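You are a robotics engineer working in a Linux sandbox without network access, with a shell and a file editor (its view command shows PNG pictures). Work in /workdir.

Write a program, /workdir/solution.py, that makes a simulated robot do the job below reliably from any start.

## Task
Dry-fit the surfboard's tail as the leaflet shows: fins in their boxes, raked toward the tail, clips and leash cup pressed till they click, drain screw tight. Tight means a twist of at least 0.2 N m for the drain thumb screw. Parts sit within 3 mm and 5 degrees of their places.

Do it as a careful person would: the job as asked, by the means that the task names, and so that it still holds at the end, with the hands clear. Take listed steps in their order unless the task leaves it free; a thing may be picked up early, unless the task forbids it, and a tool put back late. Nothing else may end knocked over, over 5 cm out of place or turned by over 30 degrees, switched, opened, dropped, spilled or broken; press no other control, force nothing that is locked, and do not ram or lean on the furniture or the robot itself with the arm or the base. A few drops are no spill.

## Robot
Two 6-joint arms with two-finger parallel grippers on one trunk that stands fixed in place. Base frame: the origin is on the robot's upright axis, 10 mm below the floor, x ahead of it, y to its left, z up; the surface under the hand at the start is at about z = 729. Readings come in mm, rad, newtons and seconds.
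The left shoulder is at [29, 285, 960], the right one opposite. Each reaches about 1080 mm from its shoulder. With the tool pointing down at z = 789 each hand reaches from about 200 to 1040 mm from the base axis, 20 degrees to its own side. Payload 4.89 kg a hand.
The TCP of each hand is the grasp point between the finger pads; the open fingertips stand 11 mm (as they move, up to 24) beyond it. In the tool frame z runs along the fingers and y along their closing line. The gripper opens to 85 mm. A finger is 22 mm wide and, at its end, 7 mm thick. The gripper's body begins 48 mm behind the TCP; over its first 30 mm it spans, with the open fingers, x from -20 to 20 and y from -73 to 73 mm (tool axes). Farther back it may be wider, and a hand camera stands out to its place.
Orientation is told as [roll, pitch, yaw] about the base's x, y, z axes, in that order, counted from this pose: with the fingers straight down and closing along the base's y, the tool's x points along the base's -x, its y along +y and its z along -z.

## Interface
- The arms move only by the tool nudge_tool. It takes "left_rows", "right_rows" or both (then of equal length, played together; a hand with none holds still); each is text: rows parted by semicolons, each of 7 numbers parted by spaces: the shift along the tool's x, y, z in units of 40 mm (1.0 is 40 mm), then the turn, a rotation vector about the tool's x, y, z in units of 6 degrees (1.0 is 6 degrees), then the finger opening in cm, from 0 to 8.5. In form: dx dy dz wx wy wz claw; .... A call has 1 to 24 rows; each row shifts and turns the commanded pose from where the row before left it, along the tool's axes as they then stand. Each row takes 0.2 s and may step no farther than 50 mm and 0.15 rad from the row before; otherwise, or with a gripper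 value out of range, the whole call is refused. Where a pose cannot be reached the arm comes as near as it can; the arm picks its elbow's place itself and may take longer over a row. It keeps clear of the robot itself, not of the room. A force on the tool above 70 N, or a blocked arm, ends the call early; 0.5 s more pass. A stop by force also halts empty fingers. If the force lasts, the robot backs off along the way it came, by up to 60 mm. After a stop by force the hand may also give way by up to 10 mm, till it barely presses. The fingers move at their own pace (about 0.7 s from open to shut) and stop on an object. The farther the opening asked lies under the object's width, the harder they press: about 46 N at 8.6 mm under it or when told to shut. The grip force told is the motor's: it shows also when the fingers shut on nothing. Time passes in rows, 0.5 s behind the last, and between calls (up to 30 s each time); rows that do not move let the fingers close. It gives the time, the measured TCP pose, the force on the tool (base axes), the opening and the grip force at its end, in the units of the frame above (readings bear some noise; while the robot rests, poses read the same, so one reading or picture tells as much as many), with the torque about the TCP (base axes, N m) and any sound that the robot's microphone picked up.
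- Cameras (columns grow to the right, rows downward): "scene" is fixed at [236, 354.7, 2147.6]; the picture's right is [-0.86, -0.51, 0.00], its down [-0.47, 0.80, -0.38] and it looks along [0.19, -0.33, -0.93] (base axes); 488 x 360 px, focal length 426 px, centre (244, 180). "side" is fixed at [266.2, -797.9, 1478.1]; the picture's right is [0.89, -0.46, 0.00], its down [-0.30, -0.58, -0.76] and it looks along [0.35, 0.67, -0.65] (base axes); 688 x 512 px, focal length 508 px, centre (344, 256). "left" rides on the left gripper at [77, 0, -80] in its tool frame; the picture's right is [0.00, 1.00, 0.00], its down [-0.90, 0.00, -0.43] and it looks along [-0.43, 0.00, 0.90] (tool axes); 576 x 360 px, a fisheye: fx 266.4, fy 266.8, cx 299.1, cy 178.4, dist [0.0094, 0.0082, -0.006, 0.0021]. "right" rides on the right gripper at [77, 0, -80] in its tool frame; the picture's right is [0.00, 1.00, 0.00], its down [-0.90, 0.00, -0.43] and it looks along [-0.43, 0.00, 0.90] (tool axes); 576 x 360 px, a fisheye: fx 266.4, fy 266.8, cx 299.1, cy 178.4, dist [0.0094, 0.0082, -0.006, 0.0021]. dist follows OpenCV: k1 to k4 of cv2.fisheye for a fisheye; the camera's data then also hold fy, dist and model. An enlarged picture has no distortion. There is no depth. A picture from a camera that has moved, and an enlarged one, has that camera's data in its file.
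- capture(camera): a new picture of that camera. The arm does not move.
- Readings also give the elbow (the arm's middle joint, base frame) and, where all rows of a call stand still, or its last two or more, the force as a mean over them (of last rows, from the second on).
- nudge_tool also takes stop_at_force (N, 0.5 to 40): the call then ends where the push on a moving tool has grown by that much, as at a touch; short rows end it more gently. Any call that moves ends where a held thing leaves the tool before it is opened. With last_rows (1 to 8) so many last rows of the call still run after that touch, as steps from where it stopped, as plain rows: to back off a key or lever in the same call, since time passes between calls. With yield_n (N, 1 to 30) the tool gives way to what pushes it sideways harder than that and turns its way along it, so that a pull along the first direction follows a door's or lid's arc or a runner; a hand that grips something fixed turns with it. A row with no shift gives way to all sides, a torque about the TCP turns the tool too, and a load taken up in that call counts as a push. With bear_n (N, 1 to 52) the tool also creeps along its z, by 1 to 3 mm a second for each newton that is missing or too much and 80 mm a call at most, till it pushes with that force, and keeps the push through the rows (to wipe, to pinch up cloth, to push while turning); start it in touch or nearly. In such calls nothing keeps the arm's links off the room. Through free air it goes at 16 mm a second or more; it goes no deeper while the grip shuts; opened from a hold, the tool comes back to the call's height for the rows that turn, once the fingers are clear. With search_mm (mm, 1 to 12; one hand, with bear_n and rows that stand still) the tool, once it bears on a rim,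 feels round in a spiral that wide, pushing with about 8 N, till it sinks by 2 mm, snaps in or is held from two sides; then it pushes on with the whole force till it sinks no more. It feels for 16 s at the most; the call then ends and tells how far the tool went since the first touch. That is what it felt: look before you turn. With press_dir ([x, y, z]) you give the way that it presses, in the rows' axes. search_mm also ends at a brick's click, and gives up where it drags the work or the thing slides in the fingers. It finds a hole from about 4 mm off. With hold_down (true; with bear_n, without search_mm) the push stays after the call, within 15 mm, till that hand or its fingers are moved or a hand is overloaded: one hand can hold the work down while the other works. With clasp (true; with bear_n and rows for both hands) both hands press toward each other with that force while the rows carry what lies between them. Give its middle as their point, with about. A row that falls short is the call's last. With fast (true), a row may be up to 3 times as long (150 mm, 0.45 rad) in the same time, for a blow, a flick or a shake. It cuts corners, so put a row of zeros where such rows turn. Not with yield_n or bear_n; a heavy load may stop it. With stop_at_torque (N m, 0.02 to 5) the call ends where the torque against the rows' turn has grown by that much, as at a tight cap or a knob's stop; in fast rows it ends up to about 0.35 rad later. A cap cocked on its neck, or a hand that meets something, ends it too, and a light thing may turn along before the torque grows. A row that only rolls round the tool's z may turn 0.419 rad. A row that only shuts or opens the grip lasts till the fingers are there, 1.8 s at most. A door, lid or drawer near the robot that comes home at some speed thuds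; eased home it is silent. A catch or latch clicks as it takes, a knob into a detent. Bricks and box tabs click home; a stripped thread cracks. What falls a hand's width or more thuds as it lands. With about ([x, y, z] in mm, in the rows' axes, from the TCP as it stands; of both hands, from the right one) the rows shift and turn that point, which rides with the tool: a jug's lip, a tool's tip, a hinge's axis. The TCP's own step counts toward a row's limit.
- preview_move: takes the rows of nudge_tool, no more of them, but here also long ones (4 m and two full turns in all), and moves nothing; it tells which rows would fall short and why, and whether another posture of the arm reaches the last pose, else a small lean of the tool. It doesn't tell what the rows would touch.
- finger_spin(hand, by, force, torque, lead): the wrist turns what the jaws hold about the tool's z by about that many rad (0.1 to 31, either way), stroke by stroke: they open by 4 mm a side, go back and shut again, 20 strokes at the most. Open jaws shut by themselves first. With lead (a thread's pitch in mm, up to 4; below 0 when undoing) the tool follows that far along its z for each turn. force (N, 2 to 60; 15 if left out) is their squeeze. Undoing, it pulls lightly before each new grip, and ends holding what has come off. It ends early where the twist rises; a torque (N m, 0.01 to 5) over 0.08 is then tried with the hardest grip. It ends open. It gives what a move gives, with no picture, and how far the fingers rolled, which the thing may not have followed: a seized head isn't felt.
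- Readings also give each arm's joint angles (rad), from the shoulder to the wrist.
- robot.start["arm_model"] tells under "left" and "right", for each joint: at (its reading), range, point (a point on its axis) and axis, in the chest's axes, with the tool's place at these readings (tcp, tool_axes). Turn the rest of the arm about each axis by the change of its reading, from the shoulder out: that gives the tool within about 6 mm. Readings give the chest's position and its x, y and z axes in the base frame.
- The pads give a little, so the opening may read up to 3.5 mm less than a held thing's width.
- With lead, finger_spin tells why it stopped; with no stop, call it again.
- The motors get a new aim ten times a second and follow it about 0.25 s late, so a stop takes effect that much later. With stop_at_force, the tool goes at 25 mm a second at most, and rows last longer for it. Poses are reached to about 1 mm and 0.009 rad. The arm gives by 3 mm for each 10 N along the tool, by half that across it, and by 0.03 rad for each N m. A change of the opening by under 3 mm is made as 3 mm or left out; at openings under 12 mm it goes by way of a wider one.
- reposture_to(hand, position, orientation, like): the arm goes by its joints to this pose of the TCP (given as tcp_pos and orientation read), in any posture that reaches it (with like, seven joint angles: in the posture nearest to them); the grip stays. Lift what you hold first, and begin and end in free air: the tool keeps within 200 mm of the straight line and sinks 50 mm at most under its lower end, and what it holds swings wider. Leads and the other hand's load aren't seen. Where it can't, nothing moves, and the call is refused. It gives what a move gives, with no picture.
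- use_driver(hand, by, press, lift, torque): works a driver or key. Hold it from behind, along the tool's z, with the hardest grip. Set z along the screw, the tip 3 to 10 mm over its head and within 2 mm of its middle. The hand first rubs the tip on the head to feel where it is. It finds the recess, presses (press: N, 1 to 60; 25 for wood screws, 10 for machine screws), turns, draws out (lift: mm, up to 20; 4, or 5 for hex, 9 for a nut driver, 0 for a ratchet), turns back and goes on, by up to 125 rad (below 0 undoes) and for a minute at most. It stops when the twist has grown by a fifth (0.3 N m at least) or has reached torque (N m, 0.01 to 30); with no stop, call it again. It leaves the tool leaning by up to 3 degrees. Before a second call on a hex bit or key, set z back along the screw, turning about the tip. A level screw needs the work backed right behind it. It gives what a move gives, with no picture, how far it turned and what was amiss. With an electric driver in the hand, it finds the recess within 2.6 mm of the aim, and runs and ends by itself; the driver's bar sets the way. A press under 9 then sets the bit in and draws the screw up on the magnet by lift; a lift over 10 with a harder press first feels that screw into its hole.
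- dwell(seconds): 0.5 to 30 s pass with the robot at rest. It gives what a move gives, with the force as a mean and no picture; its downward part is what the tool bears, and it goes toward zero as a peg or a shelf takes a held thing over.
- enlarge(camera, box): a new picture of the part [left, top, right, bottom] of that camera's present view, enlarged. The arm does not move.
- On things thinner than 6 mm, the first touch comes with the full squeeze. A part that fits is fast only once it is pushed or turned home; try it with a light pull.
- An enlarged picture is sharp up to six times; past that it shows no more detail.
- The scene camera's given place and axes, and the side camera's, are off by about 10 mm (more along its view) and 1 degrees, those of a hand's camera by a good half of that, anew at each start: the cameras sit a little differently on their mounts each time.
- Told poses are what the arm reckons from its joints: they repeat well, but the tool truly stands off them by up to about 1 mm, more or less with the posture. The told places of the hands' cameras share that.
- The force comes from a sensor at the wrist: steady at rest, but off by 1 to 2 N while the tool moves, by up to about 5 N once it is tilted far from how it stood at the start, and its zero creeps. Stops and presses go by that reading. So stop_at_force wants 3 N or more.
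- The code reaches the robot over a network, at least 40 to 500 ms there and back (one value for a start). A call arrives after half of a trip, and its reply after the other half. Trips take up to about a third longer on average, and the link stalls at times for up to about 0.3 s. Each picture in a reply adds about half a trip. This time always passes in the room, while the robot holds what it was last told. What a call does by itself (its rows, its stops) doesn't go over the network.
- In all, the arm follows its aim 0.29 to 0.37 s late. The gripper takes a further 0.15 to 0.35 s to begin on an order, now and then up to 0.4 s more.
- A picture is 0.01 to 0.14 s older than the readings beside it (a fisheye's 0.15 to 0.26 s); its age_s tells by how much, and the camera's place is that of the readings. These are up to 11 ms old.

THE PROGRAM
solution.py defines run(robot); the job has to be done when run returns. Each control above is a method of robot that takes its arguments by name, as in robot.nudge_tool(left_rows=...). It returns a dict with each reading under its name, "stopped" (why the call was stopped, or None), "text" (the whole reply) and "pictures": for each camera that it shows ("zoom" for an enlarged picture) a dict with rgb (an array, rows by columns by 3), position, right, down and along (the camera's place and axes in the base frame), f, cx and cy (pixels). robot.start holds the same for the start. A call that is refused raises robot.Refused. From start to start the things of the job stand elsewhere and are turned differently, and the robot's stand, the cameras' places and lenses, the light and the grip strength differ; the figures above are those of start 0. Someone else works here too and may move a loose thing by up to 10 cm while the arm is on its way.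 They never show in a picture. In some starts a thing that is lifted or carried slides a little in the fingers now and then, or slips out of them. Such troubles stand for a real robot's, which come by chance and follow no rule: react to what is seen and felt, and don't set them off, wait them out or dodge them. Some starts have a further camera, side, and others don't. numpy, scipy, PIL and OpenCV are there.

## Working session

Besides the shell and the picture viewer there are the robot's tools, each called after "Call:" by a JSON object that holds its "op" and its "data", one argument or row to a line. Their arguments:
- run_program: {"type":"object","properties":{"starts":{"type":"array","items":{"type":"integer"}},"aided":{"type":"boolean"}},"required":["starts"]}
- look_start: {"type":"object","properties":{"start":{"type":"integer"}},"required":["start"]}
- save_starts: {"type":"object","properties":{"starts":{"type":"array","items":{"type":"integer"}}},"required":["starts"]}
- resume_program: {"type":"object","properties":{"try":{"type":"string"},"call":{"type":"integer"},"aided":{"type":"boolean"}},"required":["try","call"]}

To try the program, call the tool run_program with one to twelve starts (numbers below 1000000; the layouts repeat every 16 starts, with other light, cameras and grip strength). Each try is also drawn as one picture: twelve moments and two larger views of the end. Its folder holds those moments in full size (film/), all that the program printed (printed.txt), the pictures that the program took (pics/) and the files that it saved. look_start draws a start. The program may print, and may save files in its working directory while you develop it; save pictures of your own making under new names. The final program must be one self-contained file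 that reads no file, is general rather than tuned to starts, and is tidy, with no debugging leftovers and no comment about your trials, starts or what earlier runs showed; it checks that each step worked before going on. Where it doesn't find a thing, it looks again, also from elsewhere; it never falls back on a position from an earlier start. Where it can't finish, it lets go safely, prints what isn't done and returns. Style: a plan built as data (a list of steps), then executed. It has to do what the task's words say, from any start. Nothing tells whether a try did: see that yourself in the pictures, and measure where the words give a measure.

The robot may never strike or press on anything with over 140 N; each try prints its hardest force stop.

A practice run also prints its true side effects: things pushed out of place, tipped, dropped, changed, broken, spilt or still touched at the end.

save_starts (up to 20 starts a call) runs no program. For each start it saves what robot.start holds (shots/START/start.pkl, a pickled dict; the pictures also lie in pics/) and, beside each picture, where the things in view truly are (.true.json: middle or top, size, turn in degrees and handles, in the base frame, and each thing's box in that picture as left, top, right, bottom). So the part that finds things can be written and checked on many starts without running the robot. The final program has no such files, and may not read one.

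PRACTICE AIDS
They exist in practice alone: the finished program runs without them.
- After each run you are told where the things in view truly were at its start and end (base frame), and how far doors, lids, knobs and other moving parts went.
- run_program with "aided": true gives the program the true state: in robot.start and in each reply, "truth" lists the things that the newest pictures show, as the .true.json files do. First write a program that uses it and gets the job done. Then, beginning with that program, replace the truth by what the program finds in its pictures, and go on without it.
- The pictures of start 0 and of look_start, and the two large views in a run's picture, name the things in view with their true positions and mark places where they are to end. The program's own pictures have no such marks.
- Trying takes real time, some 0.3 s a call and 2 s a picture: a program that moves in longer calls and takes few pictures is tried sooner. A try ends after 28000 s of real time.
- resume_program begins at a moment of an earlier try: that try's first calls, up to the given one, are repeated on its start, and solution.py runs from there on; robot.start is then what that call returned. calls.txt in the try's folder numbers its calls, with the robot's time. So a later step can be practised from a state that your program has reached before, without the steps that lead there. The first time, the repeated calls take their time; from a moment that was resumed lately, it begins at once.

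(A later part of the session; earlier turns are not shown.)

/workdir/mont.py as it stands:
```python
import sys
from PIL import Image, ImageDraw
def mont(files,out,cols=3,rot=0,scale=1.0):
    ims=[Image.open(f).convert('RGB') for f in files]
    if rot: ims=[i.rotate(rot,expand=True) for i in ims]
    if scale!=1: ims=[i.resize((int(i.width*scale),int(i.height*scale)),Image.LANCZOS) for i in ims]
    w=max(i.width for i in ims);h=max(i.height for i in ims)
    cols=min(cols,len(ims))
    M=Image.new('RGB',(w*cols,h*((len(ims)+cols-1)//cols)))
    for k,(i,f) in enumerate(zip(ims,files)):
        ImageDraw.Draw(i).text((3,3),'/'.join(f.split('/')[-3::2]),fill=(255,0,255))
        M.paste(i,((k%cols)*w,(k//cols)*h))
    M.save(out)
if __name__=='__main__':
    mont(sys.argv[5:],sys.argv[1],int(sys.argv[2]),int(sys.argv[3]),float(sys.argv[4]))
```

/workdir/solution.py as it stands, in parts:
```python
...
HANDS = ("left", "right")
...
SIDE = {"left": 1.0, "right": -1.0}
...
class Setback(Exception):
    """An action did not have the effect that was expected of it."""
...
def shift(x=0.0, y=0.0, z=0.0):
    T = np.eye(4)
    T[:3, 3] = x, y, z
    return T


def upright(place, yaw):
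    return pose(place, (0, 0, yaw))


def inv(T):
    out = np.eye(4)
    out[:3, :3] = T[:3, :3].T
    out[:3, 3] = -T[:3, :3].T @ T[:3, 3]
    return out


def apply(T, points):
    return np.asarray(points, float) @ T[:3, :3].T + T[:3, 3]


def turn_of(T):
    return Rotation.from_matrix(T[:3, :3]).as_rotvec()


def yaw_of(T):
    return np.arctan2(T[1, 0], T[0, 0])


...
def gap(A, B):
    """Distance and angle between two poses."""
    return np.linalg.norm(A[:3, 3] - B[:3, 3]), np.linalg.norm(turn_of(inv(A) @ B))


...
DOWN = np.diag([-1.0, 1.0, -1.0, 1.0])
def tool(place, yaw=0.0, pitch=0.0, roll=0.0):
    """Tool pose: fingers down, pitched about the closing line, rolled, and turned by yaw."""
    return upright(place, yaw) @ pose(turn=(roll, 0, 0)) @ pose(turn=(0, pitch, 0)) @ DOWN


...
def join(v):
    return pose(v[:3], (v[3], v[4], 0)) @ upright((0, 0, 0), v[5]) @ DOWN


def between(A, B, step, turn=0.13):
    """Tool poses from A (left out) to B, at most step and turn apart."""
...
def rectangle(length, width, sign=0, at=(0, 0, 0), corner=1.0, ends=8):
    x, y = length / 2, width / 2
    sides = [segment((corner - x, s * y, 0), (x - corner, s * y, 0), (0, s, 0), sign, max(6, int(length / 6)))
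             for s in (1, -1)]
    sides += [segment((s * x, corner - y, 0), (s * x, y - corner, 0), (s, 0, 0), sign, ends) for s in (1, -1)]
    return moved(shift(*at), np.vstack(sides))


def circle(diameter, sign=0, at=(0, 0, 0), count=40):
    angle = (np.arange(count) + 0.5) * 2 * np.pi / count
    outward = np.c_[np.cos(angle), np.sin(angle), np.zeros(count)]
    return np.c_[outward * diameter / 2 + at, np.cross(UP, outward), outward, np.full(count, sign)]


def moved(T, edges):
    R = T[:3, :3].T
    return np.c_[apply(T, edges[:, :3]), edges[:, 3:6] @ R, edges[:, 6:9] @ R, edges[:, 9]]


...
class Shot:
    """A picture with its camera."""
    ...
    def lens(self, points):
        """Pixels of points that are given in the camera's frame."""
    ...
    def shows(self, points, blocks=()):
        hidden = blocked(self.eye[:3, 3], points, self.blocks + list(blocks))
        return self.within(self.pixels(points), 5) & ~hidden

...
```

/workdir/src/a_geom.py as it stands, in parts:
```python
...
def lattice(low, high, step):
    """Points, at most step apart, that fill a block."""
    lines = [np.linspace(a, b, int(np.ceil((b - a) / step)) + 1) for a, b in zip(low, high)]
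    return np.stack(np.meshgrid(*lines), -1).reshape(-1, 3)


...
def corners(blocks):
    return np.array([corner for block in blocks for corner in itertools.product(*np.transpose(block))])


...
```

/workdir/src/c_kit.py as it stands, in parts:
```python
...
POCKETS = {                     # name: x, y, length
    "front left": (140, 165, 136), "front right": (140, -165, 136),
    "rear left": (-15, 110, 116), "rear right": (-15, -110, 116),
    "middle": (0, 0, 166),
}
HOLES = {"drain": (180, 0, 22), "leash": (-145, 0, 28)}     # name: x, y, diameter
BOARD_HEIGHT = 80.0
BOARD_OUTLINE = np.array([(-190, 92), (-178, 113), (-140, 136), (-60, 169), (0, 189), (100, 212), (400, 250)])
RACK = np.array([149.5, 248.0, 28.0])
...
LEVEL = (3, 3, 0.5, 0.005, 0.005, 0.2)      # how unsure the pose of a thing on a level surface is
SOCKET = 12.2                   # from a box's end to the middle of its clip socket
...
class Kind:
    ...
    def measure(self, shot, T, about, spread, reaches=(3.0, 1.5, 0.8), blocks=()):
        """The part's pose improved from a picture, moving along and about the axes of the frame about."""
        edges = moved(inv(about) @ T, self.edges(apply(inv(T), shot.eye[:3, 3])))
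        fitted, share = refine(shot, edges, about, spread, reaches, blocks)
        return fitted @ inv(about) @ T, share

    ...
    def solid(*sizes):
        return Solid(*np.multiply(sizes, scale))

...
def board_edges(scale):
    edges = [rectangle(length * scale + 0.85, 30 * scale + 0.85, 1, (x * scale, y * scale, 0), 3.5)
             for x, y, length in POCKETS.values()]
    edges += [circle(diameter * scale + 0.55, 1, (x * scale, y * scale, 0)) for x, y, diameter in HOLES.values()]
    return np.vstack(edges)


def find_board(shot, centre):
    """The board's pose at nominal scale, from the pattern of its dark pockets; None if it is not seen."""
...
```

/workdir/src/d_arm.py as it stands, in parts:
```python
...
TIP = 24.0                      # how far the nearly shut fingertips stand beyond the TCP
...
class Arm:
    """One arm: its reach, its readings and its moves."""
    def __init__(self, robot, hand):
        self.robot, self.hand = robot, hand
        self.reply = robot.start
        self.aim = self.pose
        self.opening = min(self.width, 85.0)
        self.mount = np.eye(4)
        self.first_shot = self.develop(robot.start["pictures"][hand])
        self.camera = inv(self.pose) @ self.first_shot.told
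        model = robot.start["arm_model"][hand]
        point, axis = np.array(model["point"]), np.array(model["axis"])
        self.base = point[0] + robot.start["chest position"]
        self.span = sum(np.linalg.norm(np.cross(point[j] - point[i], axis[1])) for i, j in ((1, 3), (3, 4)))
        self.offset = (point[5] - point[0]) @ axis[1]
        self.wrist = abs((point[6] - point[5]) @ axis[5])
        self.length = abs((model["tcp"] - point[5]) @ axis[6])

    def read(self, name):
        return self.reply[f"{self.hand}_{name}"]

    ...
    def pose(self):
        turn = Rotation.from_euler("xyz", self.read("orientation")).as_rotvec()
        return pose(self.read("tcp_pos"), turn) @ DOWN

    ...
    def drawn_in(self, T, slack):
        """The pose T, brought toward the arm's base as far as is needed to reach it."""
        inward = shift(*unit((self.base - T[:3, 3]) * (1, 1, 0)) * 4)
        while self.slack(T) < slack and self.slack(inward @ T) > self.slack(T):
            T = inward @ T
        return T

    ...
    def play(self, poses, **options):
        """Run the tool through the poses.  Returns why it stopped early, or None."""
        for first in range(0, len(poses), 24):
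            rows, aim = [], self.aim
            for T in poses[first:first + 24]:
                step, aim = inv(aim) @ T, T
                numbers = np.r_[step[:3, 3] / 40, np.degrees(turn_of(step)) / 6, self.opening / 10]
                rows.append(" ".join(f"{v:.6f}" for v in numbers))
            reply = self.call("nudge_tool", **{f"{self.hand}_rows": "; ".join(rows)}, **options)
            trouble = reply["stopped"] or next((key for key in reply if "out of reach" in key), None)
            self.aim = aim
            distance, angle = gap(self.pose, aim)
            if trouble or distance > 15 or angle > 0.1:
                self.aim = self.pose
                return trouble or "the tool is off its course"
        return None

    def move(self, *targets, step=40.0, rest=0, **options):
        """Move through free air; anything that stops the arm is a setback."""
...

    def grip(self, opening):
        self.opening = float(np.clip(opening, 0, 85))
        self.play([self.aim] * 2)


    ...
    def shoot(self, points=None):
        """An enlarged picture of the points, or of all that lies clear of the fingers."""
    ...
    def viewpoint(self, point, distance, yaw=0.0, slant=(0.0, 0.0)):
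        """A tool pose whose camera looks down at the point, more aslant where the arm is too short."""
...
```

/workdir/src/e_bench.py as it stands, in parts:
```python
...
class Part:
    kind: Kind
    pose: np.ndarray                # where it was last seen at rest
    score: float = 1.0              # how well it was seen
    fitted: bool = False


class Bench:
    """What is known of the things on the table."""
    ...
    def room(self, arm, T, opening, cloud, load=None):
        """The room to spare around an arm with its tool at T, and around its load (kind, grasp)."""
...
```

```bash
cd /workdir && python3 - <<'E'
s=open('src/c_kit.py').read()
s+='''

def sight_board(shot, board, scale):
    """The pose that a board of nominal size would have in this picture, and how well it fits."""
    eye = shot.eye[:3, 3]
    expected = upright(eye + (board[:3, 3] - eye) / scale, yaw_of(board))
    guesses = [T for T in (expected, find_board(shot, expected[:3, 3])) if T is not None]
    fits = [refine(shot, board_edges(1.0), T, (10, 10, 10, 0.03, 0.03, 0.03), (12, 6, 3, 1.5, 1)) for T in guesses]
    return max(fits, key=lambda fit: fit[1])


def solve_mount(sights, board, scale, spread):
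    """The camera's true seat on its hand, the board's pose and the scale that explain all the sights.

    spread tells how far off the given board pose (6) and scale (1) may be.
    """
    marks = board_edges(1.0)[::4, :3]
    views = [(shot, marks[shot.shows(apply(seen, marks))], seen) for shot, seen in sights]
    spread = np.r_[[6.0] * 3, [0.012] * 3, spread]

    def unpack(x):
        x = x * spread
        return pose(x[:3], x[3:6]), board @ pose(x[6:9], x[9:12]), scale + x[12]

    def misses(x):
        mount, T, size = unpack(x)
        pixels = [shot.lens(apply(inv(shot.told @ mount) @ T, size * points)) - shot.pixels(apply(seen, points))
                  for shot, points, seen in views]
        return np.concatenate([x] + [4 * miss.ravel() / np.sqrt(len(miss)) for miss in pixels])

    return unpack(least_squares(misses, np.zeros(13)).x)
'''
open('src/c_kit.py','w').write(s)
s=open('src/d_arm.py').read()
s=s.replace("        self.mount = np.eye(4)\n","        self.part = self.grasp = None           # what it holds, and the tool's pose in that part's frame\n        self.mount = np.eye(4)\n")
s=s.replace('''    def grip(self, opening):''','''    def feel(self, *targets, force=6.0):
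        """Move slowly; returns whether something was touched on the way."""
        poses = [T for A, B in zip((self.aim,) + targets, targets) for T in between(A, B, 3.0, 0.02)]
        return bool(self.play(poses, stop_at_force=force))

    def settle(self, target, point, tolerance):
        """Stand at target so that a point on the tool is within tolerance, level, of its place.

        The joints ignore very small changes, so each new try starts with a step away.
        """
        self.move(target, step=20)
        aim = target
        for attempt in range(10):
            miss = (apply(self.pose, point) - apply(target, point)) * (1, 1, 0)
            if np.linalg.norm(miss) < tolerance * (1 + attempt / 8):
                break
            aim = shift(*-miss / (attempt + 2)) @ aim
            self.move(shift(2.5, 2.5, 3) @ aim @ pose(turn=(0.012, 0.012, 0.02)), aim)

    def grip(self, opening):''')
open('src/d_arm.py','w').write(s)
s=open('src/e_bench.py').read()
s+='''
    def seat(self, kind, place):
        """The pose of the opening that takes a part, and the edges by which it is seen."""
        x, y, size = np.multiply({**POCKETS, **HOLES}[place], self.scale)
        mouth = self.board @ shift(x, y)
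        host = next((part for part in self.parts if part.place == place and part.kind.name in HOSTS), None)
        if kind.name in HOSTS:
            pocket = rectangle(size + 0.85, 30 * self.scale + 0.85, 1, corner=3.5)
            return mouth, pocket if place in POCKETS else circle(size + 0.55, 1)
        ahead = size / 2 - SOCKET * self.scale if kind.name == "clip" else 0.0
        edges = moved(shift(-ahead, 0, -host.kind.high[2]), host.kind.marks)
        mouth = mouth @ shift(ahead, 0, host.kind.high[2] - host.kind.depth)
        return mouth, edges[abs(edges[:, 0]) < 9] if kind.name == "clip" else edges
'''
s=s.replace("    fitted: bool = False\n","    place: str = None               # where on the board it has been fitted\n")
open('src/e_bench.py','w').write(s)
s=open('src/c_kit.py').read()
s=s.replace("BOARD_HEIGHT = 80.0\n","HOSTS = (\"short box\", \"medium box\", \"long box\", \"collar\", \"cup\")       # these go into the board itself\nBOARD_HEIGHT = 80.0\n")
open('src/c_kit.py','w').write(s)
E
cat > src/f_job.py <<'E'


# ----------------------------------------------------------------- the job

BOARD_VIEWS = (     # camera distance, yaw and slant for calibrating a hand's camera
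    (330, 0.0, (0, 0)), (280, -1.57, (0, 0.4)), (260, 1.2, (0.2, 0.2)),
    (260, 0.0, (0.6, 0)), (220, -1.3, (0.5, 0)), (260, -1.57, (0, -0.5)),
)


def hold_at(x, z, pitch, turn=0.0, roll=0.0):
    """A grasp with the fingertips at x, z in the part's frame; without turn the camera is on its +x side."""
    return tool((0, 0, 0), turn) @ DOWN @ tool((x, 0, z), np.pi, pitch, roll) @ shift(z=-TIP)


class Job:
    def __init__(self, robot):
        self.robot = robot
        self.arms = [Arm(robot, hand) for hand in HANDS]
        self.fitter, self.helper = self.arms
        self.bench = None

    def other(self, arm):
        return self.helper if arm is self.fitter else self.fitter

    # ---- getting about

    def park(self, arm):
        place = tool((400, 680 * SIDE[arm.hand], 1120))
        if gap(arm.aim, place)[0] > 50:
            self.travel(arm, place, alone=False)

    def travel(self, arm, target, alone=True):
        """Go to target over the lowest way that is free; alone, the other arm first gets out of the way."""
        if alone:
            self.park(self.other(arm))
        if self.bench is None:
            return arm.move(target, rest=1)
        cloud, load = self.bench.cloud(arm.part), arm.part and (arm.part.kind, arm.grasp)
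        ends = arm.aim, target
        for height in np.arange(min(T[2, 3] for T in ends), self.bench.table + 560, 20):
            over = [arm.drawn_in(shift(z=max(0, height - T[2, 3])) @ T, 3) for T in ends]
            way = [arm.drawn_in(T, 3) for T in over[:1] + between(*over, 38)]
            if all(self.bench.room(arm, T, arm.width, cloud, load) > 18 for T in way):
                break
        arm.move(*way, target, rest=1)

    # ---- looking

    def calibrate(self):
        """Find the board, the kit's scale and where the hands' cameras truly sit."""
        board, _ = sight_board(self.fitter.first_shot, upright((700, 250, 800), 0), 1.0)
        first = board = upright(board[:3, 3], yaw_of(board))
        scale = start = 1.0
        for arm, views, spread in ((self.fitter, BOARD_VIEWS, (30, 30, 30, 0.003, 0.003, 0.05, 0.05)),
                                   (self.helper, BOARD_VIEWS[:3], (0.7, 0.7, 0.7, 0.002, 0.002, 0.002, 0.0005))):
            sights = []
            for view in views:
                self.travel(arm, arm.viewpoint(board[:3, 3], *view))
                shot = arm.shoot()
                seen, share = sight_board(shot, board, scale)
                if share > 0.7:
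                    sights.append((shot, seen))
                    arm.mount, board, scale = solve_mount(sights, first, start, spread)
            if len(sights) < 2:
                raise Setback("the board was not found")
            self.bench = self.bench or Bench(board, scale)
            first, start = board, scale

    def look_at(self, arm, part):
        """Measure a resting part from where the arm is; returns whether it is there."""
        kind, cloud = part.kind, apply(part.pose, part.kind.points)
        shot = arm.shoot(corners([(cloud.min(0) - 10, cloud.max(0) + 10)]))
        T, share = kind.measure(shot, part.pose, upright(cloud.mean(0), 0), LEVEL, (6, 3, 1.5, 0.8))
        if share > 0.6:
            part.pose = T
        return share > 0.6

    def look_in_hand(self, arm):
        kind, held = arm.part.kind, arm.pose @ inv(arm.grasp)
        shot = arm.shoot(apply(held, kind.points))
        T, share = kind.measure(shot, held, arm.pose @ shift(z=TIP - 5), (1.5, 1, 0.7, 0.01, 0.03, 0.02), (2.5, 1.2, 0.6))
        arm.grasp = inv(T) @ arm.pose
        return share

    def look_at_seat(self, arm, mouth, edges):
        shot = arm.shoot(apply(mouth, edges[:, :3] + 4 * edges[:, 6:9]))
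        kind = arm.part.kind
        load = [(arm.pose @ inv(arm.grasp), solid.low - 1, solid.high + 1) for solid in kind.solids]
        return refine(shot, edges, mouth, (2, 2, 0.4, 0.002, 0.002, 0.005), (2.5, 1.2, 0.6), load)
E
cat > harness.py <<'E'


# ======== development harness (not part of the final program)
import pickle, time, traceback, base64, zlib
np.set_printoptions(precision=2, suppress=True, linewidth=200)
LOG = open('log.txt', 'w'); REC = []; CALL = [0]
def note(*a):
    print(CALL[0], *a, file=LOG, flush=True)
def six(T): return '[%s | %s]' % (' '.join('%.2f' % v for v in T[:3, 3]), ' '.join('%.0f' % v for v in 1000 * turn_of(T)))
KNOWN = ('t', 'stopped', 'text', 'pictures', 'chest position', 'chest axes', 'truth')
class Spy:
    def __init__(self, robot): self._r = robot; self.start = robot.start; self.Refused = robot.Refused
    def __getattr__(self, name):
        def call(**k):
            r = getattr(self._r, name)(**k); CALL[0] += 1
            if name in ('enlarge', 'capture'):
                for p in r['pictures'].values(): p['call'] = CALL[0]
                return r
            h = k.get('hand') or ('left' if 'left_rows' in k or name == 'dwell' else 'right')
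            extra = {a: b for a, b in r.items() if a not in KNOWN and not a.startswith(('left_', 'right_'))}
            opts = {a: b for a, b in k.items() if not a.endswith('rows')}
            if h + '_tcp_pos' in r:
                note('   .', name[:5], h[0], 't=%.0f' % r['t'], opts or '', np.array(r[h + '_tcp_pos']), 'F', np.array(r[h + '_contact_force']), 'w', r[h + '_width'], r['stopped'] or '', extra or '')
            else: note('   .', name, r['text'][:300])
            return r
        return call
_init = Shot.__init__
def _shot(self, picture, *a, **k):
    _init(self, picture, *a, **k); self.call = picture.get('call', 0)
Shot.__init__ = _shot
_refine = refine
def refine(shot, edges, guess, spread, reaches=(3.0, 1.5, 0.8), blocks=()):
    T, q = _refine(shot, edges, guess, spread, reaches, blocks)
    who = [f.name for f in traceback.extract_stack()[-5:-1]]
    REC.append(dict(call=shot.call, eye=shot.eye, hand=shot.hand_pose, sblocks=shot.blocks, edges=edges.astype(np.float32), guess=guess, spread=spread, reaches=reaches, blocks=blocks, T=T, q=q, who=who))
    if 'spot' not in who and 'sight_board' not in who: note('  fit', who[-2] if who[-1] == 'measure' else who[-1], '%.2f' % q, six(inv(guess) @ T))
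    return T, q
def dump():
    pickle.dump(REC, open('rec.pkl', 'wb'))
E
cat > exp.py <<'E'

def pick(J, arm, part, G):
    k = part.kind; w = 2 * k.high[1]
    arm.opening = w + 8
    J.travel(arm, shift(z=60) @ part.pose @ G)
    J.look_at(arm, part)
    T = part.pose @ G
    arm.move(shift(z=18) @ T); arm.feel(T); arm.grip(0)
    arm.part, arm.grasp = part, inv(part.pose) @ arm.pose
    arm.move(shift(z=50) @ T, step=15)

def aim(J, arm, place, aside):
    k = arm.part.kind
    mouth, edges = J.bench.seat(k, place)
    J.travel(arm, mouth @ shift(*aside) @ arm.grasp)
    J.look_in_hand(arm)
    return J.look_at_seat(arm, mouth, edges)[0]

def attempt(arm, mouth, off, depth=6):
    T = mouth @ off @ arm.grasp
    arm.settle(shift(z=3) @ T, apply(inv(arm.grasp), (0, 0, 0)), 0.15)
    p0 = inv(mouth) @ arm.pose @ inv(arm.grasp)
    arm.feel(shift(z=-3 - depth) @ arm.aim, force=5)
    p = inv(mouth) @ arm.pose @ inv(arm.grasp)
    note('TRY', six(p0), '->', six(p), arm.force)
    return p

def finish(J, arm, mouth, place, opening, n):
    part = arm.part; k = part.kind
    arm.grip(2 * k.high[1] + 8); arm.part = None
    part.pose = mouth @ shift(z=-k.depth); part.place = place
    top = mouth @ hold_at(0, k.high[2] - k.depth, 0)
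    arm.move(shift(z=35) @ arm.aim); arm.shoot(apply(mouth, k.points)); arm.opening = opening
    arm.move(shift(z=22) @ top, rest=3); arm.feel(shift(z=-5) @ top, force=4)
    note('TOUCH', six(inv(top) @ arm.pose))
    arm.play([arm.aim] * 8, bear_n=n); note('PRESS', six(inv(top) @ arm.pose))
    arm.move(shift(z=35) @ top); arm.shoot(apply(mouth, k.points))

def run(robot):
    try:
        J = Job(Spy(robot)); J.calibrate(); b = J.bench; L = J.fitter; s = b.scale
        def P(n, x, y, yaw, z=0):
            b.parts.append(Part(b.kit[n], upright((x, y, b.table + z * s), np.radians(yaw)))); return b.parts[-1]
        box = P('short box', 582, -120, 76); collar = P('collar', 534, -110, 130); cup = P('cup', 515, -2.7, 160)
        screw = P('screw', 454.5, -188, 90, 7.5); clip = P('clip', 445, -244, 81, 9.5)
        b.furniture['rack'] = lattice((530, -560, b.table), (800, -330, b.table + 190), 15)
        note('COLLAR'); pick(J, L, collar, hold_at(0, 14 * s, 0))
        m = aim(J, L, 'drain', (0, 0, 55))
        for o in ((0, 0), (.6, 0), (-.6, 0), (0, .6), (0, -.6), (1.2, 0), (-1.2, 0), (0, 1.2), (0, -1.2), (2, 1.5)):
            attempt(L, m, shift(*o)); L.move(shift(z=m[2, 3] + 2 - (L.pose @ inv(L.grasp))[2, 3]) @ L.aim)
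        L.play([L.aim] * 3, bear_n=12, search_mm=4); note('SEARCH', six(inv(m) @ L.pose @ inv(L.grasp))); J.look_in_hand(L)
        finish(J, L, m, 'drain', 12, 15)
        note('BOX'); pick(J, L, box, hold_at(0, 14 * s, 0))
        m = aim(J, L, 'rear left', (0, 48, 20))
        for o in ((0, 0), (.6, 0), (-.6, 0), (0, .6), (0, -.6), (1.2, 0), (-1.2, 0), (0, 1.2), (0, -1.2), (2, 1.5)):
            attempt(L, m, shift(*o)); L.move(shift(z=m[2, 3] + 2 - (L.pose @ inv(L.grasp))[2, 3]) @ L.aim)
        L.play([L.aim] * 3, bear_n=12, search_mm=4); note('SEARCH', six(inv(m) @ L.pose @ inv(L.grasp))); J.look_in_hand(L)
        finish(J, L, m, 'rear left', 12, 15)
        note('SCREW'); pick(J, L, screw, hold_at(0, 15 * s, 0))
        m = aim(J, L, 'drain', (0, 0, 55))
        for o in ((0, 0), (.6, 0), (-.6, 0), (0, .6), (0, -.6), (1.5, 0), (0, 0)):
            attempt(L, m, shift(*o)); L.move(shift(z=m[2, 3] + 2 - (L.pose @ inv(L.grasp))[2, 3]) @ L.aim)
        L.feel(shift(z=-12) @ L.aim, force=5)
        for i in range(3):
            r = L.call('finger_spin', hand='left', by=20, force=25, torque=0.3, lead=1.5); note(r['text'][-700:]); note('SPIN', six(inv(m) @ L.pose @ inv(L.grasp)))
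            L.shoot(apply(m, screw.kind.points))
            if r['stopped']: break
        L.aim = L.pose; L.opening = 40; L.part = None; screw.pose = m; L.move(shift(z=40) @ L.aim); L.shoot(apply(m, screw.kind.points))
        note('CLIP'); pick(J, L, clip, hold_at(0, 15 * s, 0))
        m = aim(J, L, 'rear left', (0, 0, 55))
        for o in ((0, 0), (.6, 0), (-.6, 0), (0, .6), (0, -.6), (1.2, 0), (-1.2, 0), (0, 1.2), (0, -1.2), (2, 1.5)):
            attempt(L, m, shift(*o), 4); L.move(shift(z=m[2, 3] + 2 - (L.pose @ inv(L.grasp))[2, 3]) @ L.aim)
        L.play([L.aim] * 3, bear_n=10, search_mm=4); note('SEARCH', six(inv(m) @ L.pose @ inv(L.grasp))); J.look_in_hand(L)
        finish(J, L, m, 'rear left', 0, 50)
    except Exception: traceback.print_exc()
    dump()
E
cat > mk.sh <<'E'
cd /workdir; cat src/*.py harness.py ${1:-exp.py} > solution.py && python3 -m py_compile solution.py
E
sh mk.sh
```

```text
(no output)
```

Call:
{"op": "run_program", "data": {
  "starts": [0]
}}

```text
start 0: the program ran to its end; ended at 78 s after 33 calls; force stops 0; side effects: none; picture: runs/012_start0/film.png
truly, at the start (base frame, mm): long fin box middle [717.0, -176.0, 742.0], turned -99.0 degrees; keel fin middle [767.0, -476.0, 829.0], turned 71.0 degrees; short fin box middle [582.0, -120.0, 742.0], turned -104.0 degrees; small side fin middle [563.0, -405.0, 799.0], turned 71.0 degrees; short fin box middle [836.0, -208.0, 742.0], turned -103.0 degrees; small side fin middle [614.0, -423.0, 799.0], turned 71.0 degrees; medium fin box middle [777.0, -218.0, 742.0], turned -95.0 degrees; large side fin middle [665.0, -442.0, 809.0], turned 71.0 degrees; medium fin box middle [652.0, -201.0, 742.0], turned -106.0 degrees; large side fin middle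 [716.0, -460.0, 809.0], turned 71.0 degrees; drain collar middle [534.0, -110.0, 742.0], turned -125.0 degrees; lock clip middle [412.0, -450.0, 752.0], turned -99.0 degrees; lock clip middle [421.0, -399.0, 752.0], turned -99.0 degrees; lock clip middle [429.0, -347.0, 752.0], turned -99.0 degrees; lock clip middle [437.0, -296.0, 752.0], turned -99.0 degrees; lock clip middle [445.0, -244.0, 752.0], turned -99.0 degrees
truly, at the end (base frame, mm): long fin box middle [717.0, -176.0, 742.0], turned -99.0 degrees; keel fin middle [767.0, -476.0, 829.0], turned 71.0 degrees; short fin box middle [582.0, -120.0, 742.0], turned -104.0 degrees; small side fin middle [563.0, -405.0, 799.0], turned 71.0 degrees; short fin box middle [836.0, -208.0, 742.0], turned -103.0 degrees; small side fin middle [614.0, -423.0, 799.0], turned 71.0 degrees; medium fin box middle [777.0, -218.0, 742.0], turned -95.0 degrees; large side fin middle [665.0, -442.0, 809.0], turned 71.0 degrees; medium fin box middle [652.0, -201.0, 742.0], turned -106.0 degrees; large side fin middle [716.0, -460.0, 809.0], turned 71.0 degrees; drain collar middle [618.0, 19.0, 824.0], turned 166.0 degrees; lock clip middle [412.0, -450.0, 752.0], turned -99.0 degrees; lock clip middle [421.0, -399.0, 752.0], turned -99.0 degrees; lock clip middle [429.0, -347.0, 752.0], turned -99.0 degrees; lock clip middle [437.0, -296.0, 752.0], turned -99.0 degrees; lock clip middle [445.0, -244.0, 752.0], turned -99.0 degrees
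Traceback (most recent call last):
  File "solution.py", line 930, in run
    m = aim(J, L, 'drain', (0, 0, 55))
  File "solution.py", line 897, in aim
    J.travel(arm, mouth @ shift(*aside) @ arm.grasp)
    ~~~~~~~~^^^^^^^^^^^^^^^^^^^^^^^^^^^^^^^^^^^^^^^^
  File "solution.py", line 799, in travel
    arm.move(*way, target, rest=1)
    ~~~~~~~~^^^^^^^^^^^^^^^^^^^^^^
  File "solution.py", line 644, in move
    raise Setback(f"the {self.hand} arm was held up: {trouble}")
<run_path>.Setback: the left arm was held up: stopped in row 10 (left hand): the held thing left the tool; the commanded pose is now the measured one
```

```bash
cd /workdir && tail -9 runs/012_start0/log.txt; tail -3 runs/012_start0/calls.txt | cut -c1-1500
```

```text
25    . nudge r t=60  [ 398.2 -680.1 1119.9] F [0.3 0.3 0.1] w 85.1  {"right joints allow a turn about the tool's z of": [4.014, -2.094]}
26    . nudge l t=67  [ 533.2 -110.1  827. ] F [0.8 0.6 0.5] w 30.8  {"left joints allow a turn about the tool's z of": [2.793, -3.142]}
27    . nudge l t=68  [ 533.7 -109.9  827.4] F [1.1 0.5 0.2] w 30.8  {"left joints allow a turn about the tool's z of": [2.793, -3.142]}
28   fit look_at 0.94 [-0.40 0.47 0.43 | 1 1 -67]
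29    . nudge l t=69  [ 533.6 -108.9  785.2] F [0.5 0.  0.6] w 30.8  {"left joints allow a turn about the tool's z of": [2.618, -3.316]}
30    . nudge l t=72 {'stop_at_force': 6.0} [ 533.7 -108.9  767.5] F [0.5 0.2 0.3] w 30.8  {"left joints allow a turn about the tool's z of": [2.618, -3.316]}
31    . nudge l t=73  [ 533.7 -108.9  767.4] F [0.5 0.5 0.3] w 22.4  {"left joints allow a turn about the tool's z of": [2.618, -3.316]}
32    . nudge l t=75  [ 533.6 -108.8  817.3] F [ 0.7  0.1 -0.6] w 22.4  {"left joints allow a turn about the tool's z of": [2.618, -3.316]}
33    . nudge l t=78  [667.8 128.9 894.5] F [0.6 0.3 0.3] w 0.0 stopped in row 10 (left hand): the held thing left the tool; the commanded pose is now the measured one {"left joints allow a turn about the tool's z of": [1.745, -4.189], 'stopped in row 10 (left hand)': 'the held thing left the tool; the commanded pose is now the measured one'}
31 73.2 s nudge_tool
32 74.8 s nudge_tool
33 77.9 s nudge_tool
```

View /workdir/runs/012_start0/film.png

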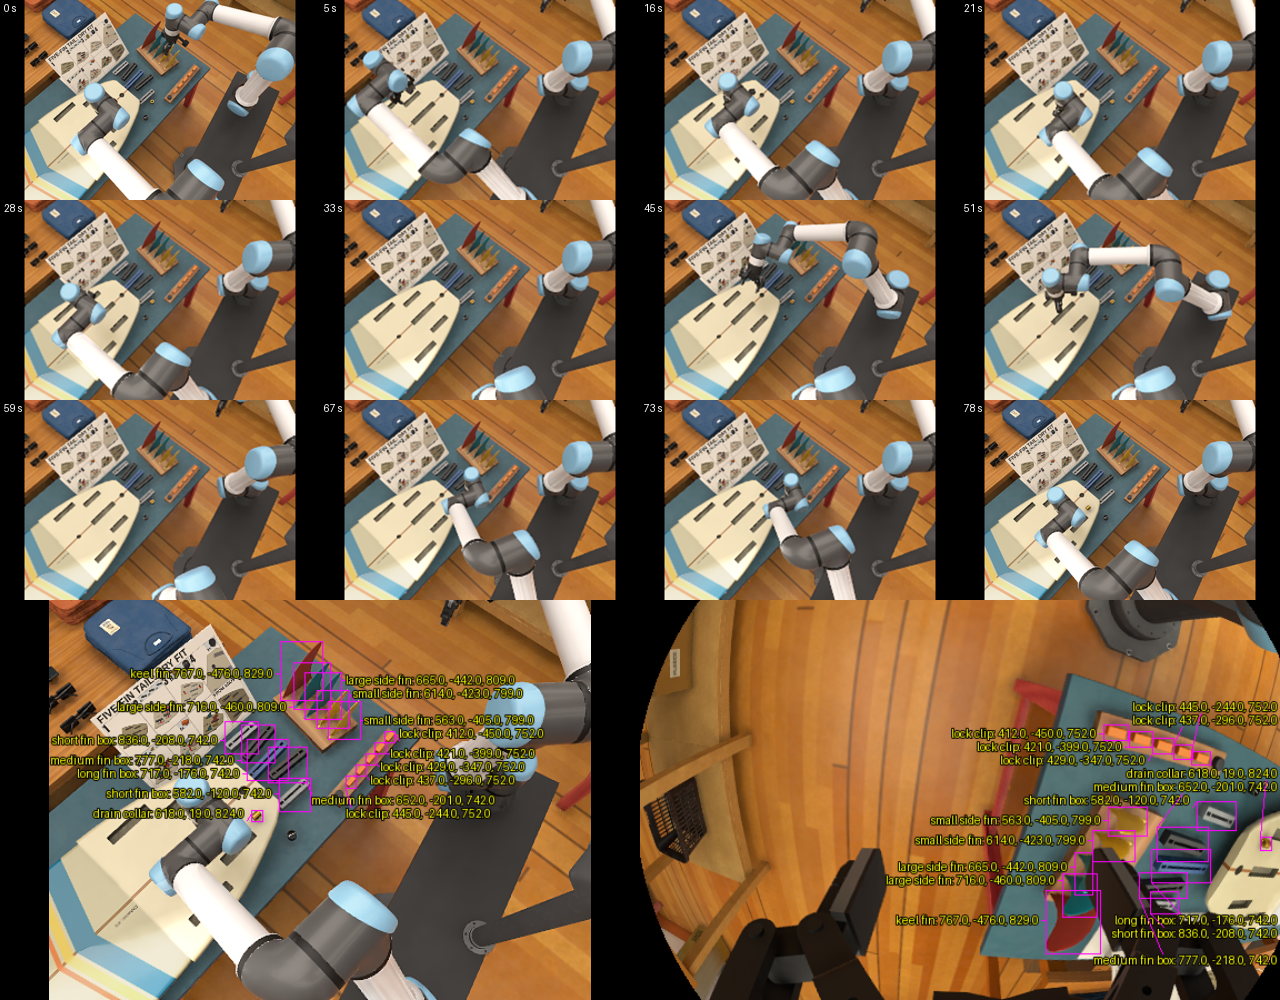

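```bash
cd /workdir && python3 - <<'E'
s=open('harness.py').read()
s=s.replace("and not a.startswith(('left_', 'right_'))}","and not a.startswith(('left_', 'right_', 'stopped')) and 'joints allow' not in a}")
s+='''
import sys, types, copy
def _module(): sys.modules[Shot.__module__] = types.SimpleNamespace(**globals())
Shot.__getstate__ = lambda self: {k: v for k, v in self.__dict__.items() if k != 'image'}
Spy.__reduce__ = lambda self: (list, ())
CK = {}
def checkpoint(J, label=''):
    _module(); CK[CALL[0]] = zlib.compress(pickle.dumps((J, label))); note('CHECKPOINT', label)
    pickle.dump(CK, open('ck.pkl', 'wb'))
def restore(robot):
    _module(); J, label = pickle.loads(zlib.decompress(base64.b85decode(RESUME)))
    J.robot = robot
    for a in J.arms: a.robot = robot
    return J, label
RESUME = None
'''
open('harness.py','w').write(s)
s=open('exp.py').read()
a=s.index("        note('COLLAR')"); b=s.index("        note('BOX')"); c=s.index("        note('SCREW')"); d=s.index("        note('CLIP')"); e=s.index("    except Exception")
s=s[:a]+s[b:c]+"        checkpoint(J)\n"+s[d:e]+"        checkpoint(J)\n"+s[a:b]+"        checkpoint(J)\n"+s[c:d]+s[e:]
s=s.replace("J.calibrate(); b","J.calibrate(); checkpoint(J); b")
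open('exp.py','w').write(s)
E
cat > mk.sh <<'E'
cd /workdir; cat src/*.py harness.py ${1:-exp.py} > solution.py
if [ -n "$2" ]; then python3 -c "
import pickle,base64
print('RESUME =',repr(base64.b85encode(pickle.load(open('runs/$2/ck.pkl','rb'))[$3])))" >> solution.py; fi
python3 -m py_compile solution.py
E
sh mk.sh
```

```text
(no output)
```

Call:
{"op": "run_program", "data": {
  "starts": [0]
}}

```text
start 0: the program ran to its end; ended at 209 s after 129 calls; force stops 1, the hardest at 70 N; side effects: tail clip4 is still touched; picture: runs/013_start0/film.png
truly, at the start (base frame, mm): long fin box middle [717.0, -176.0, 742.0], turned -99.0 degrees; keel fin middle [767.0, -476.0, 829.0], turned 71.0 degrees; short fin box middle [582.0, -120.0, 742.0], turned -104.0 degrees; small side fin middle [563.0, -405.0, 799.0], turned 71.0 degrees; short fin box middle [836.0, -208.0, 742.0], turned -103.0 degrees; small side fin middle [614.0, -423.0, 799.0], turned 71.0 degrees; medium fin box middle [777.0, -218.0, 742.0], turned -95.0 degrees; large side fin middle [665.0, -442.0, 809.0], turned 71.0 degrees; medium fin box middle [652.0, -201.0, 742.0], turned -106.0 degrees; large side fin middle [716.0, -460.0, 809.0], turned 71.0 degrees; drain collar middle [534.0, -110.0, 742.0], turned -125.0 degrees; lock clip middle [412.0, -450.0, 752.0], turned -99.0 degrees; lock clip middle [421.0, -399.0, 752.0], turned -99.0 degrees; lock clip middle [429.0, -347.0, 752.0], turned -99.0 degrees; lock clip middle [437.0, -296.0, 752.0], turned -99.0 degrees; lock clip middle [445.0, -244.0, 752.0], turned -99.0 degrees
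truly, at the end (base frame, mm): long fin box middle [717.0, -176.0, 742.0], turned -99.0 degrees; keel fin middle [767.0, -476.0, 829.0], turned 71.0 degrees; short fin box middle [614.0, 128.0, 815.0], turned -102.0 degrees; small side fin middle [563.0, -405.0, 799.0], turned 71.0 degrees; short fin box middle [836.0, -208.0, 742.0], turned -103.0 degrees; small side fin middle [614.0, -423.0, 799.0], turned 71.0 degrees; medium fin box middle [777.0, -218.0, 742.0], turned -95.0 degrees; large side fin middle [665.0, -442.0, 809.0], turned 71.0 degrees; medium fin box middle [652.0, -201.0, 742.0], turned -106.0 degrees; large side fin middle [716.0, -460.0, 809.0], turned 71.0 degrees; drain collar middle [534.0, -110.0, 742.0], turned -125.0 degrees; lock clip middle [413.0, -450.0, 752.0], turned -99.0 degrees; lock clip middle [421.0, -399.0, 752.0], turned -99.0 degrees; lock clip middle [430.0, -348.0, 752.0], turned -99.0 degrees; lock clip middle [439.0, -296.0, 752.0], turned -100.0 degrees; lock clip middle [623.0, 170.0, 848.0], turned -101.0 degrees
Traceback (most recent call last):
  File "solution.py", line 954, in run
    attempt(L, m, shift(*o), 4); L.move(shift(z=m[2, 3] + 2 - (L.pose @ inv(L.grasp))[2, 3]) @ L.aim)
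    ~~~~~~~^^^^^^^^^^^^^^^^^^^^
  File "solution.py", line 918, in attempt
    arm.settle(shift(z=3) @ T, apply(inv(arm.grasp), (0, 0, 0)), 0.15)
    ~~~~~~~~~~^^^^^^^^^^^^^^^^^^^^^^^^^^^^^^^^^^^^^^^^^^^^^^^^^^^^^^^^
  File "solution.py", line 656, in settle
    self.move(target, step=20)
    ~~~~~~~~~^^^^^^^^^^^^^^^^^
  File "solution.py", line 644, in move
    raise Setback(f"the {self.hand} arm was held up: {trouble}")
<run_path>.Setback: the left arm was held up: stopped in row 3 (left hand): the force on the tool passed its limit at 70 N (the readings are from after the stop); the commanded pose is now the measured one
```

```bash
cd /workdir && tail -n +26 runs/013_start0/log.txt | grep -v "nudge l t=[0-9]*  \[" | cut -c1-330; python3 mont.py v/m.png 5 0 0.66 $(ls runs/013_start0/pics/*zoom.png | tail -n +10)
```

```text
34   fit look_in_hand 0.86 [0.09 -0.59 -0.63 | -1 3 1]
35   fit look_at_seat 1.00 [-0.40 -0.56 0.54 | -1 -0 1]
46    . nudge l t=94 {'stop_at_force': 5} [611.7 123.2 846.1] F [ 0.   0.  -0.7] w 31.2  
46 TRY [-0.05 0.14 3.43 | -1 1 -1] -> [-0.20 0.40 -5.56 | 1 1 -1] [ 0.   0.  -0.7]
54    . nudge l t=104 {'stop_at_force': 5} [612.3 123.9 846.3] F [ 0.5 -0.4  0. ] w 31.2  
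54 TRY [0.70 0.06 3.34 | 4 -1 -5] -> [0.68 0.06 -5.36 | 4 -1 -5] [ 0.5 -0.4  0. ]
64    . nudge l t=116 {'stop_at_force': 5} [611.9 122.9 846. ] F [ 0.2  0.  -0.1] w 31.2  
64 TRY [-0.40 0.06 2.94 | -3 -3 -3] -> [-0.30 -0.01 -5.66 | -3 -3 -1] [ 0.2  0.  -0.1]
70    . nudge l t=124 {'stop_at_force': 5} [611.3 123.4 845.8] F [ 1.  -0.4 -0.1] w 31.2  
70 TRY [-0.13 0.69 3.44 | -1 -5 -3] -> [0.07 0.75 -5.86 | -1 -3 -1] [ 1.  -0.4 -0.1]
74    . nudge l t=128 {'stop_at_force': 5} [612.  123.  846.4] F [0.1 0.5 0.1] w 31.2  
74 TRY [-0.15 -0.58 3.14 | -3 -1 -0] -> [-0.26 -0.01 -5.26 | -1 -1 -1] [0.1 0.5 0.1]
87    . nudge l t=144 {'stop_at_force': 5} [612.1 123.8 849.5] F [ 0.  -2.5 -0.7] w 31.2 stopped in row 3 (left hand): the force on the tool changed by as much as was asked; the commanded pose now lies on the row's line, as far along as the tool got 
87 TRY [1.64 0.22 3.33 | -0 2 -0] -> [0.27 0.16 -2.17 | 2 6 -0] [ 0.  -2.5 -0.7]
91    . nudge l t=149 {'stop_at_force': 5} [612.1 122.5 849.9] F [ 0.4 -0.2 -0.7] w 31.2 stopped in row 3 (left hand): the force on the tool changed by as much as was asked; the commanded pose now lies on the row's line, as far along as the tool got 
91 TRY [-1.17 -0.03 4.04 | -1 -6 -3] -> [-0.45 -0.21 -1.76 | -1 -8 -1] [ 0.4 -0.2 -0.7]
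98    . nudge l t=157 {'stop_at_force': 5} [611.4 123.3 846.5] F [ 2.4 -0.7 -0.3] w 31.2  
98 TRY [-0.05 1.24 3.04 | 1 1 -1] -> [-0.20 0.60 -5.17 | -2 2 -1] [ 2.4 -0.7 -0.3]
102    . nudge l t=162 {'stop_at_force': 5} [612.7 123.4 850.3] F [ 1.  -0.1 -0.7] w 31.2 stopped in row 3 (left hand): the force on the tool changed by as much as was asked; the commanded pose now lies on the row's line, as far along as the tool got 
102 TRY [-0.11 -1.17 3.13 | 2 2 -1] -> [0.16 -0.54 -1.37 | 1 2 -1] [ 1.  -0.1 -0.7]
108    . nudge l t=170 {'stop_at_force': 5} [610.9 124.7 850.4] F [ 1.7 -1.7  1.3] w 31.2 stopped in row 3 (left hand): the force on the tool changed by as much as was asked; the commanded pose now lies on the row's line, as far along as the tool got 
108 TRY [1.87 1.63 2.93 | -1 -1 -0] -> [1.20 1.32 -1.27 | -3 -1 2] [ 1.7 -1.7  1.3]
110    . nudge l t=181 {'bear_n': 12, 'search_mm': 4} [612.5 125.8 842.3] F [ 0.  -0.8  1.1] w 31.2 stopped in row 3 (left hand): it sank and bears again, or is held from two sides; the commanded pose is now the measured one {'the left tool went since the first touch': [1.3, 0.1, -8.5]}
110 SEARCH [8.55 0.14 -8.87 | 2 -155 -7]
111   fit look_in_hand 0.86 [0.11 -0.07 -0.39 | -1 1 -0]
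116    . nudge l t=188 {'stop_at_force': 4} [612.2 123.8 852.5] F [ 0.7 -0.8  1.3] w 12.2 stopped in row 5 (left hand): the force on the tool changed by as much as was asked; the commanded pose now lies on the row's line, as far along as the tool got 
116 TOUCH [0.31 0.17 -15.82 | 2 1 2]
117    . nudge l t=190 {'bear_n': 15} [612.4 123.6 852.4] F [-2.3  0.1 14.2] w 12.5  
117 PRESS [0.15 0.40 -15.72 | 0 5 2]
119 CHECKPOINT 
119 CLIP
121   fit look_at 1.00 [-0.60 0.10 -0.39 | 1 -1 -2]
123    . nudge l t=199 {'stop_at_force': 6.0} [ 445.4 -244.5  773.5] F [ 0.3 -0.4  1.7] w 25.1 stopped in row 6 (left hand): the force on the tool changed by as much as was asked; the commanded pose now lies on the row's line, as far along as the tool got 
127   fit look_in_hand 1.00 [-0.72 0.57 -0.87 | 2 -11 3]
128   fit look_at_seat 0.15 [0.00 0.47 0.03 | 0 0 -0]
```

View /workdir/v/m.png

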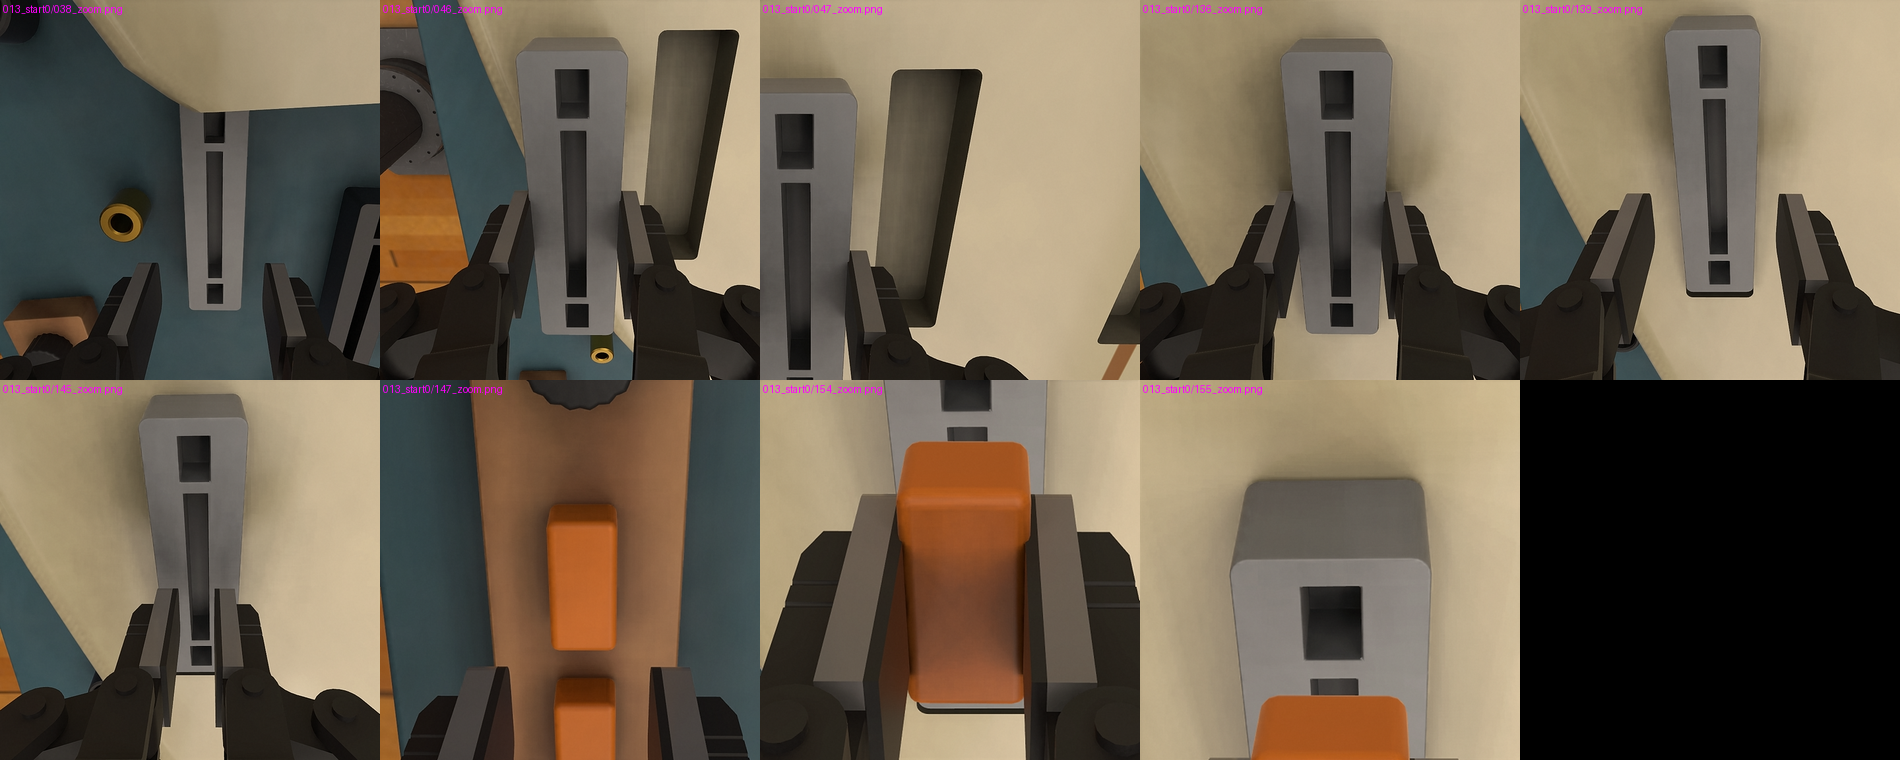

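```bash
cd /workdir && python3 - <<'E'
s=open('src/d_arm.py').read()
s=s.replace('''            self.aim = aim
            distance, angle = gap(self.pose, aim)
            if trouble or distance > 15 or angle > 0.1:
                self.aim = self.pose
                return trouble or "the tool is off its course"
        return None''','''            distance, angle = gap(self.pose, aim)
            self.aim = self.pose if trouble or distance > 1.5 or angle > 0.016 else aim
            if trouble:
                return trouble
        return None''')
open('src/d_arm.py','w').write(s)
s=open('exp.py').read()
s=s.replace("J = Job(Spy(robot)); J.calibrate(); checkpoint(J); b","J, _ = restore(Spy(robot)); CALL[0] = 24; b")
a=s.index("        for o in",s.index("note('BOX')")); b=s.index("        finish(J, L, m, 'rear left', 12, 15)")
s=s[:a]+"        attempt(L, m, shift(), 12)\n"+s[b:]
open('exp.py','w').write(s)
E
grep CHECK runs/013_start0/log.txt; sh mk.sh exp.py 013_start0 24
```

```text
23 CHECKPOINT 
119 CHECKPOINT Traceback (most recent call last):
  File "<string>", line 3, in <module>
    print('RESUME =',repr(base64.b85encode(pickle.load(open('runs/013_start0/ck.pkl','rb'))[24])))
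                                           ~~~~~~~~~~~~~~~~~~~~~~~~~~~~~~~~~~~~~~~~~~~~~~~~^^^^
KeyError: 24
```

Call:
{"op": "resume_program", "data": {
  "try": "013_start0",
  "call": 24
}}

```text
start 0: the program ran to its end; ended at 59 s after 0 calls; force stops 0; side effects: none; picture: runs/014_start0/film.png
truly, at the start (base frame, mm): long fin box middle [717.0, -176.0, 742.0], turned -99.0 degrees; keel fin middle [767.0, -476.0, 829.0], turned 71.0 degrees; short fin box middle [582.0, -120.0, 742.0], turned -104.0 degrees; small side fin middle [563.0, -405.0, 799.0], turned 71.0 degrees; short fin box middle [836.0, -208.0, 742.0], turned -103.0 degrees; small side fin middle [614.0, -423.0, 799.0], turned 71.0 degrees; medium fin box middle [777.0, -218.0, 742.0], turned -95.0 degrees; large side fin middle [665.0, -442.0, 809.0], turned 71.0 degrees; medium fin box middle [652.0, -201.0, 742.0], turned -106.0 degrees; large side fin middle [716.0, -460.0, 809.0], turned 71.0 degrees; drain collar middle [534.0, -110.0, 742.0], turned -125.0 degrees; lock clip middle [412.0, -450.0, 752.0], turned -99.0 degrees; lock clip middle [421.0, -399.0, 752.0], turned -99.0 degrees; lock clip middle [429.0, -347.0, 752.0], turned -99.0 degrees; lock clip middle [437.0, -296.0, 752.0], turned -99.0 degrees; lock clip middle [445.0, -244.0, 752.0], turned -99.0 degrees
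truly, at the end (base frame, mm): long fin box middle [717.0, -176.0, 742.0], turned -99.0 degrees; keel fin middle [767.0, -476.0, 829.0], turned 71.0 degrees; short fin box middle [582.0, -120.0, 742.0], turned -104.0 degrees; small side fin middle [563.0, -405.0, 799.0], turned 71.0 degrees; short fin box middle [836.0, -208.0, 742.0], turned -103.0 degrees; small side fin middle [614.0, -423.0, 799.0], turned 71.0 degrees; medium fin box middle [777.0, -218.0, 742.0], turned -95.0 degrees; large side fin middle [665.0, -442.0, 809.0], turned 71.0 degrees; medium fin box middle [652.0, -201.0, 742.0], turned -106.0 degrees; large side fin middle [716.0, -460.0, 809.0], turned 71.0 degrees; drain collar middle [534.0, -110.0, 742.0], turned -125.0 degrees; lock clip middle [412.0, -450.0, 752.0], turned -99.0 degrees; lock clip middle [421.0, -399.0, 752.0], turned -99.0 degrees; lock clip middle [429.0, -347.0, 752.0], turned -99.0 degrees; lock clip middle [437.0, -296.0, 752.0], turned -99.0 degrees; lock clip middle [445.0, -244.0, 752.0], turned -99.0 degrees
Traceback (most recent call last):
  File "solution.py", line 937, in run
    J, _ = restore(Spy(robot)); CALL[0] = 24; b = J.bench; L = J.fitter; s = b.scale
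           ~~~~~~~^^^^^^^^^^^^
  File "solution.py", line 892, in restore
    _module(); J, label = pickle.loads(zlib.decompress(base64.b85decode(RESUME)))
                                                       ~~~~~~~~~~~~~~~~^^^^^^^^
TypeError: argument should be a bytes-like object or ASCII string, not 'NoneType'
```

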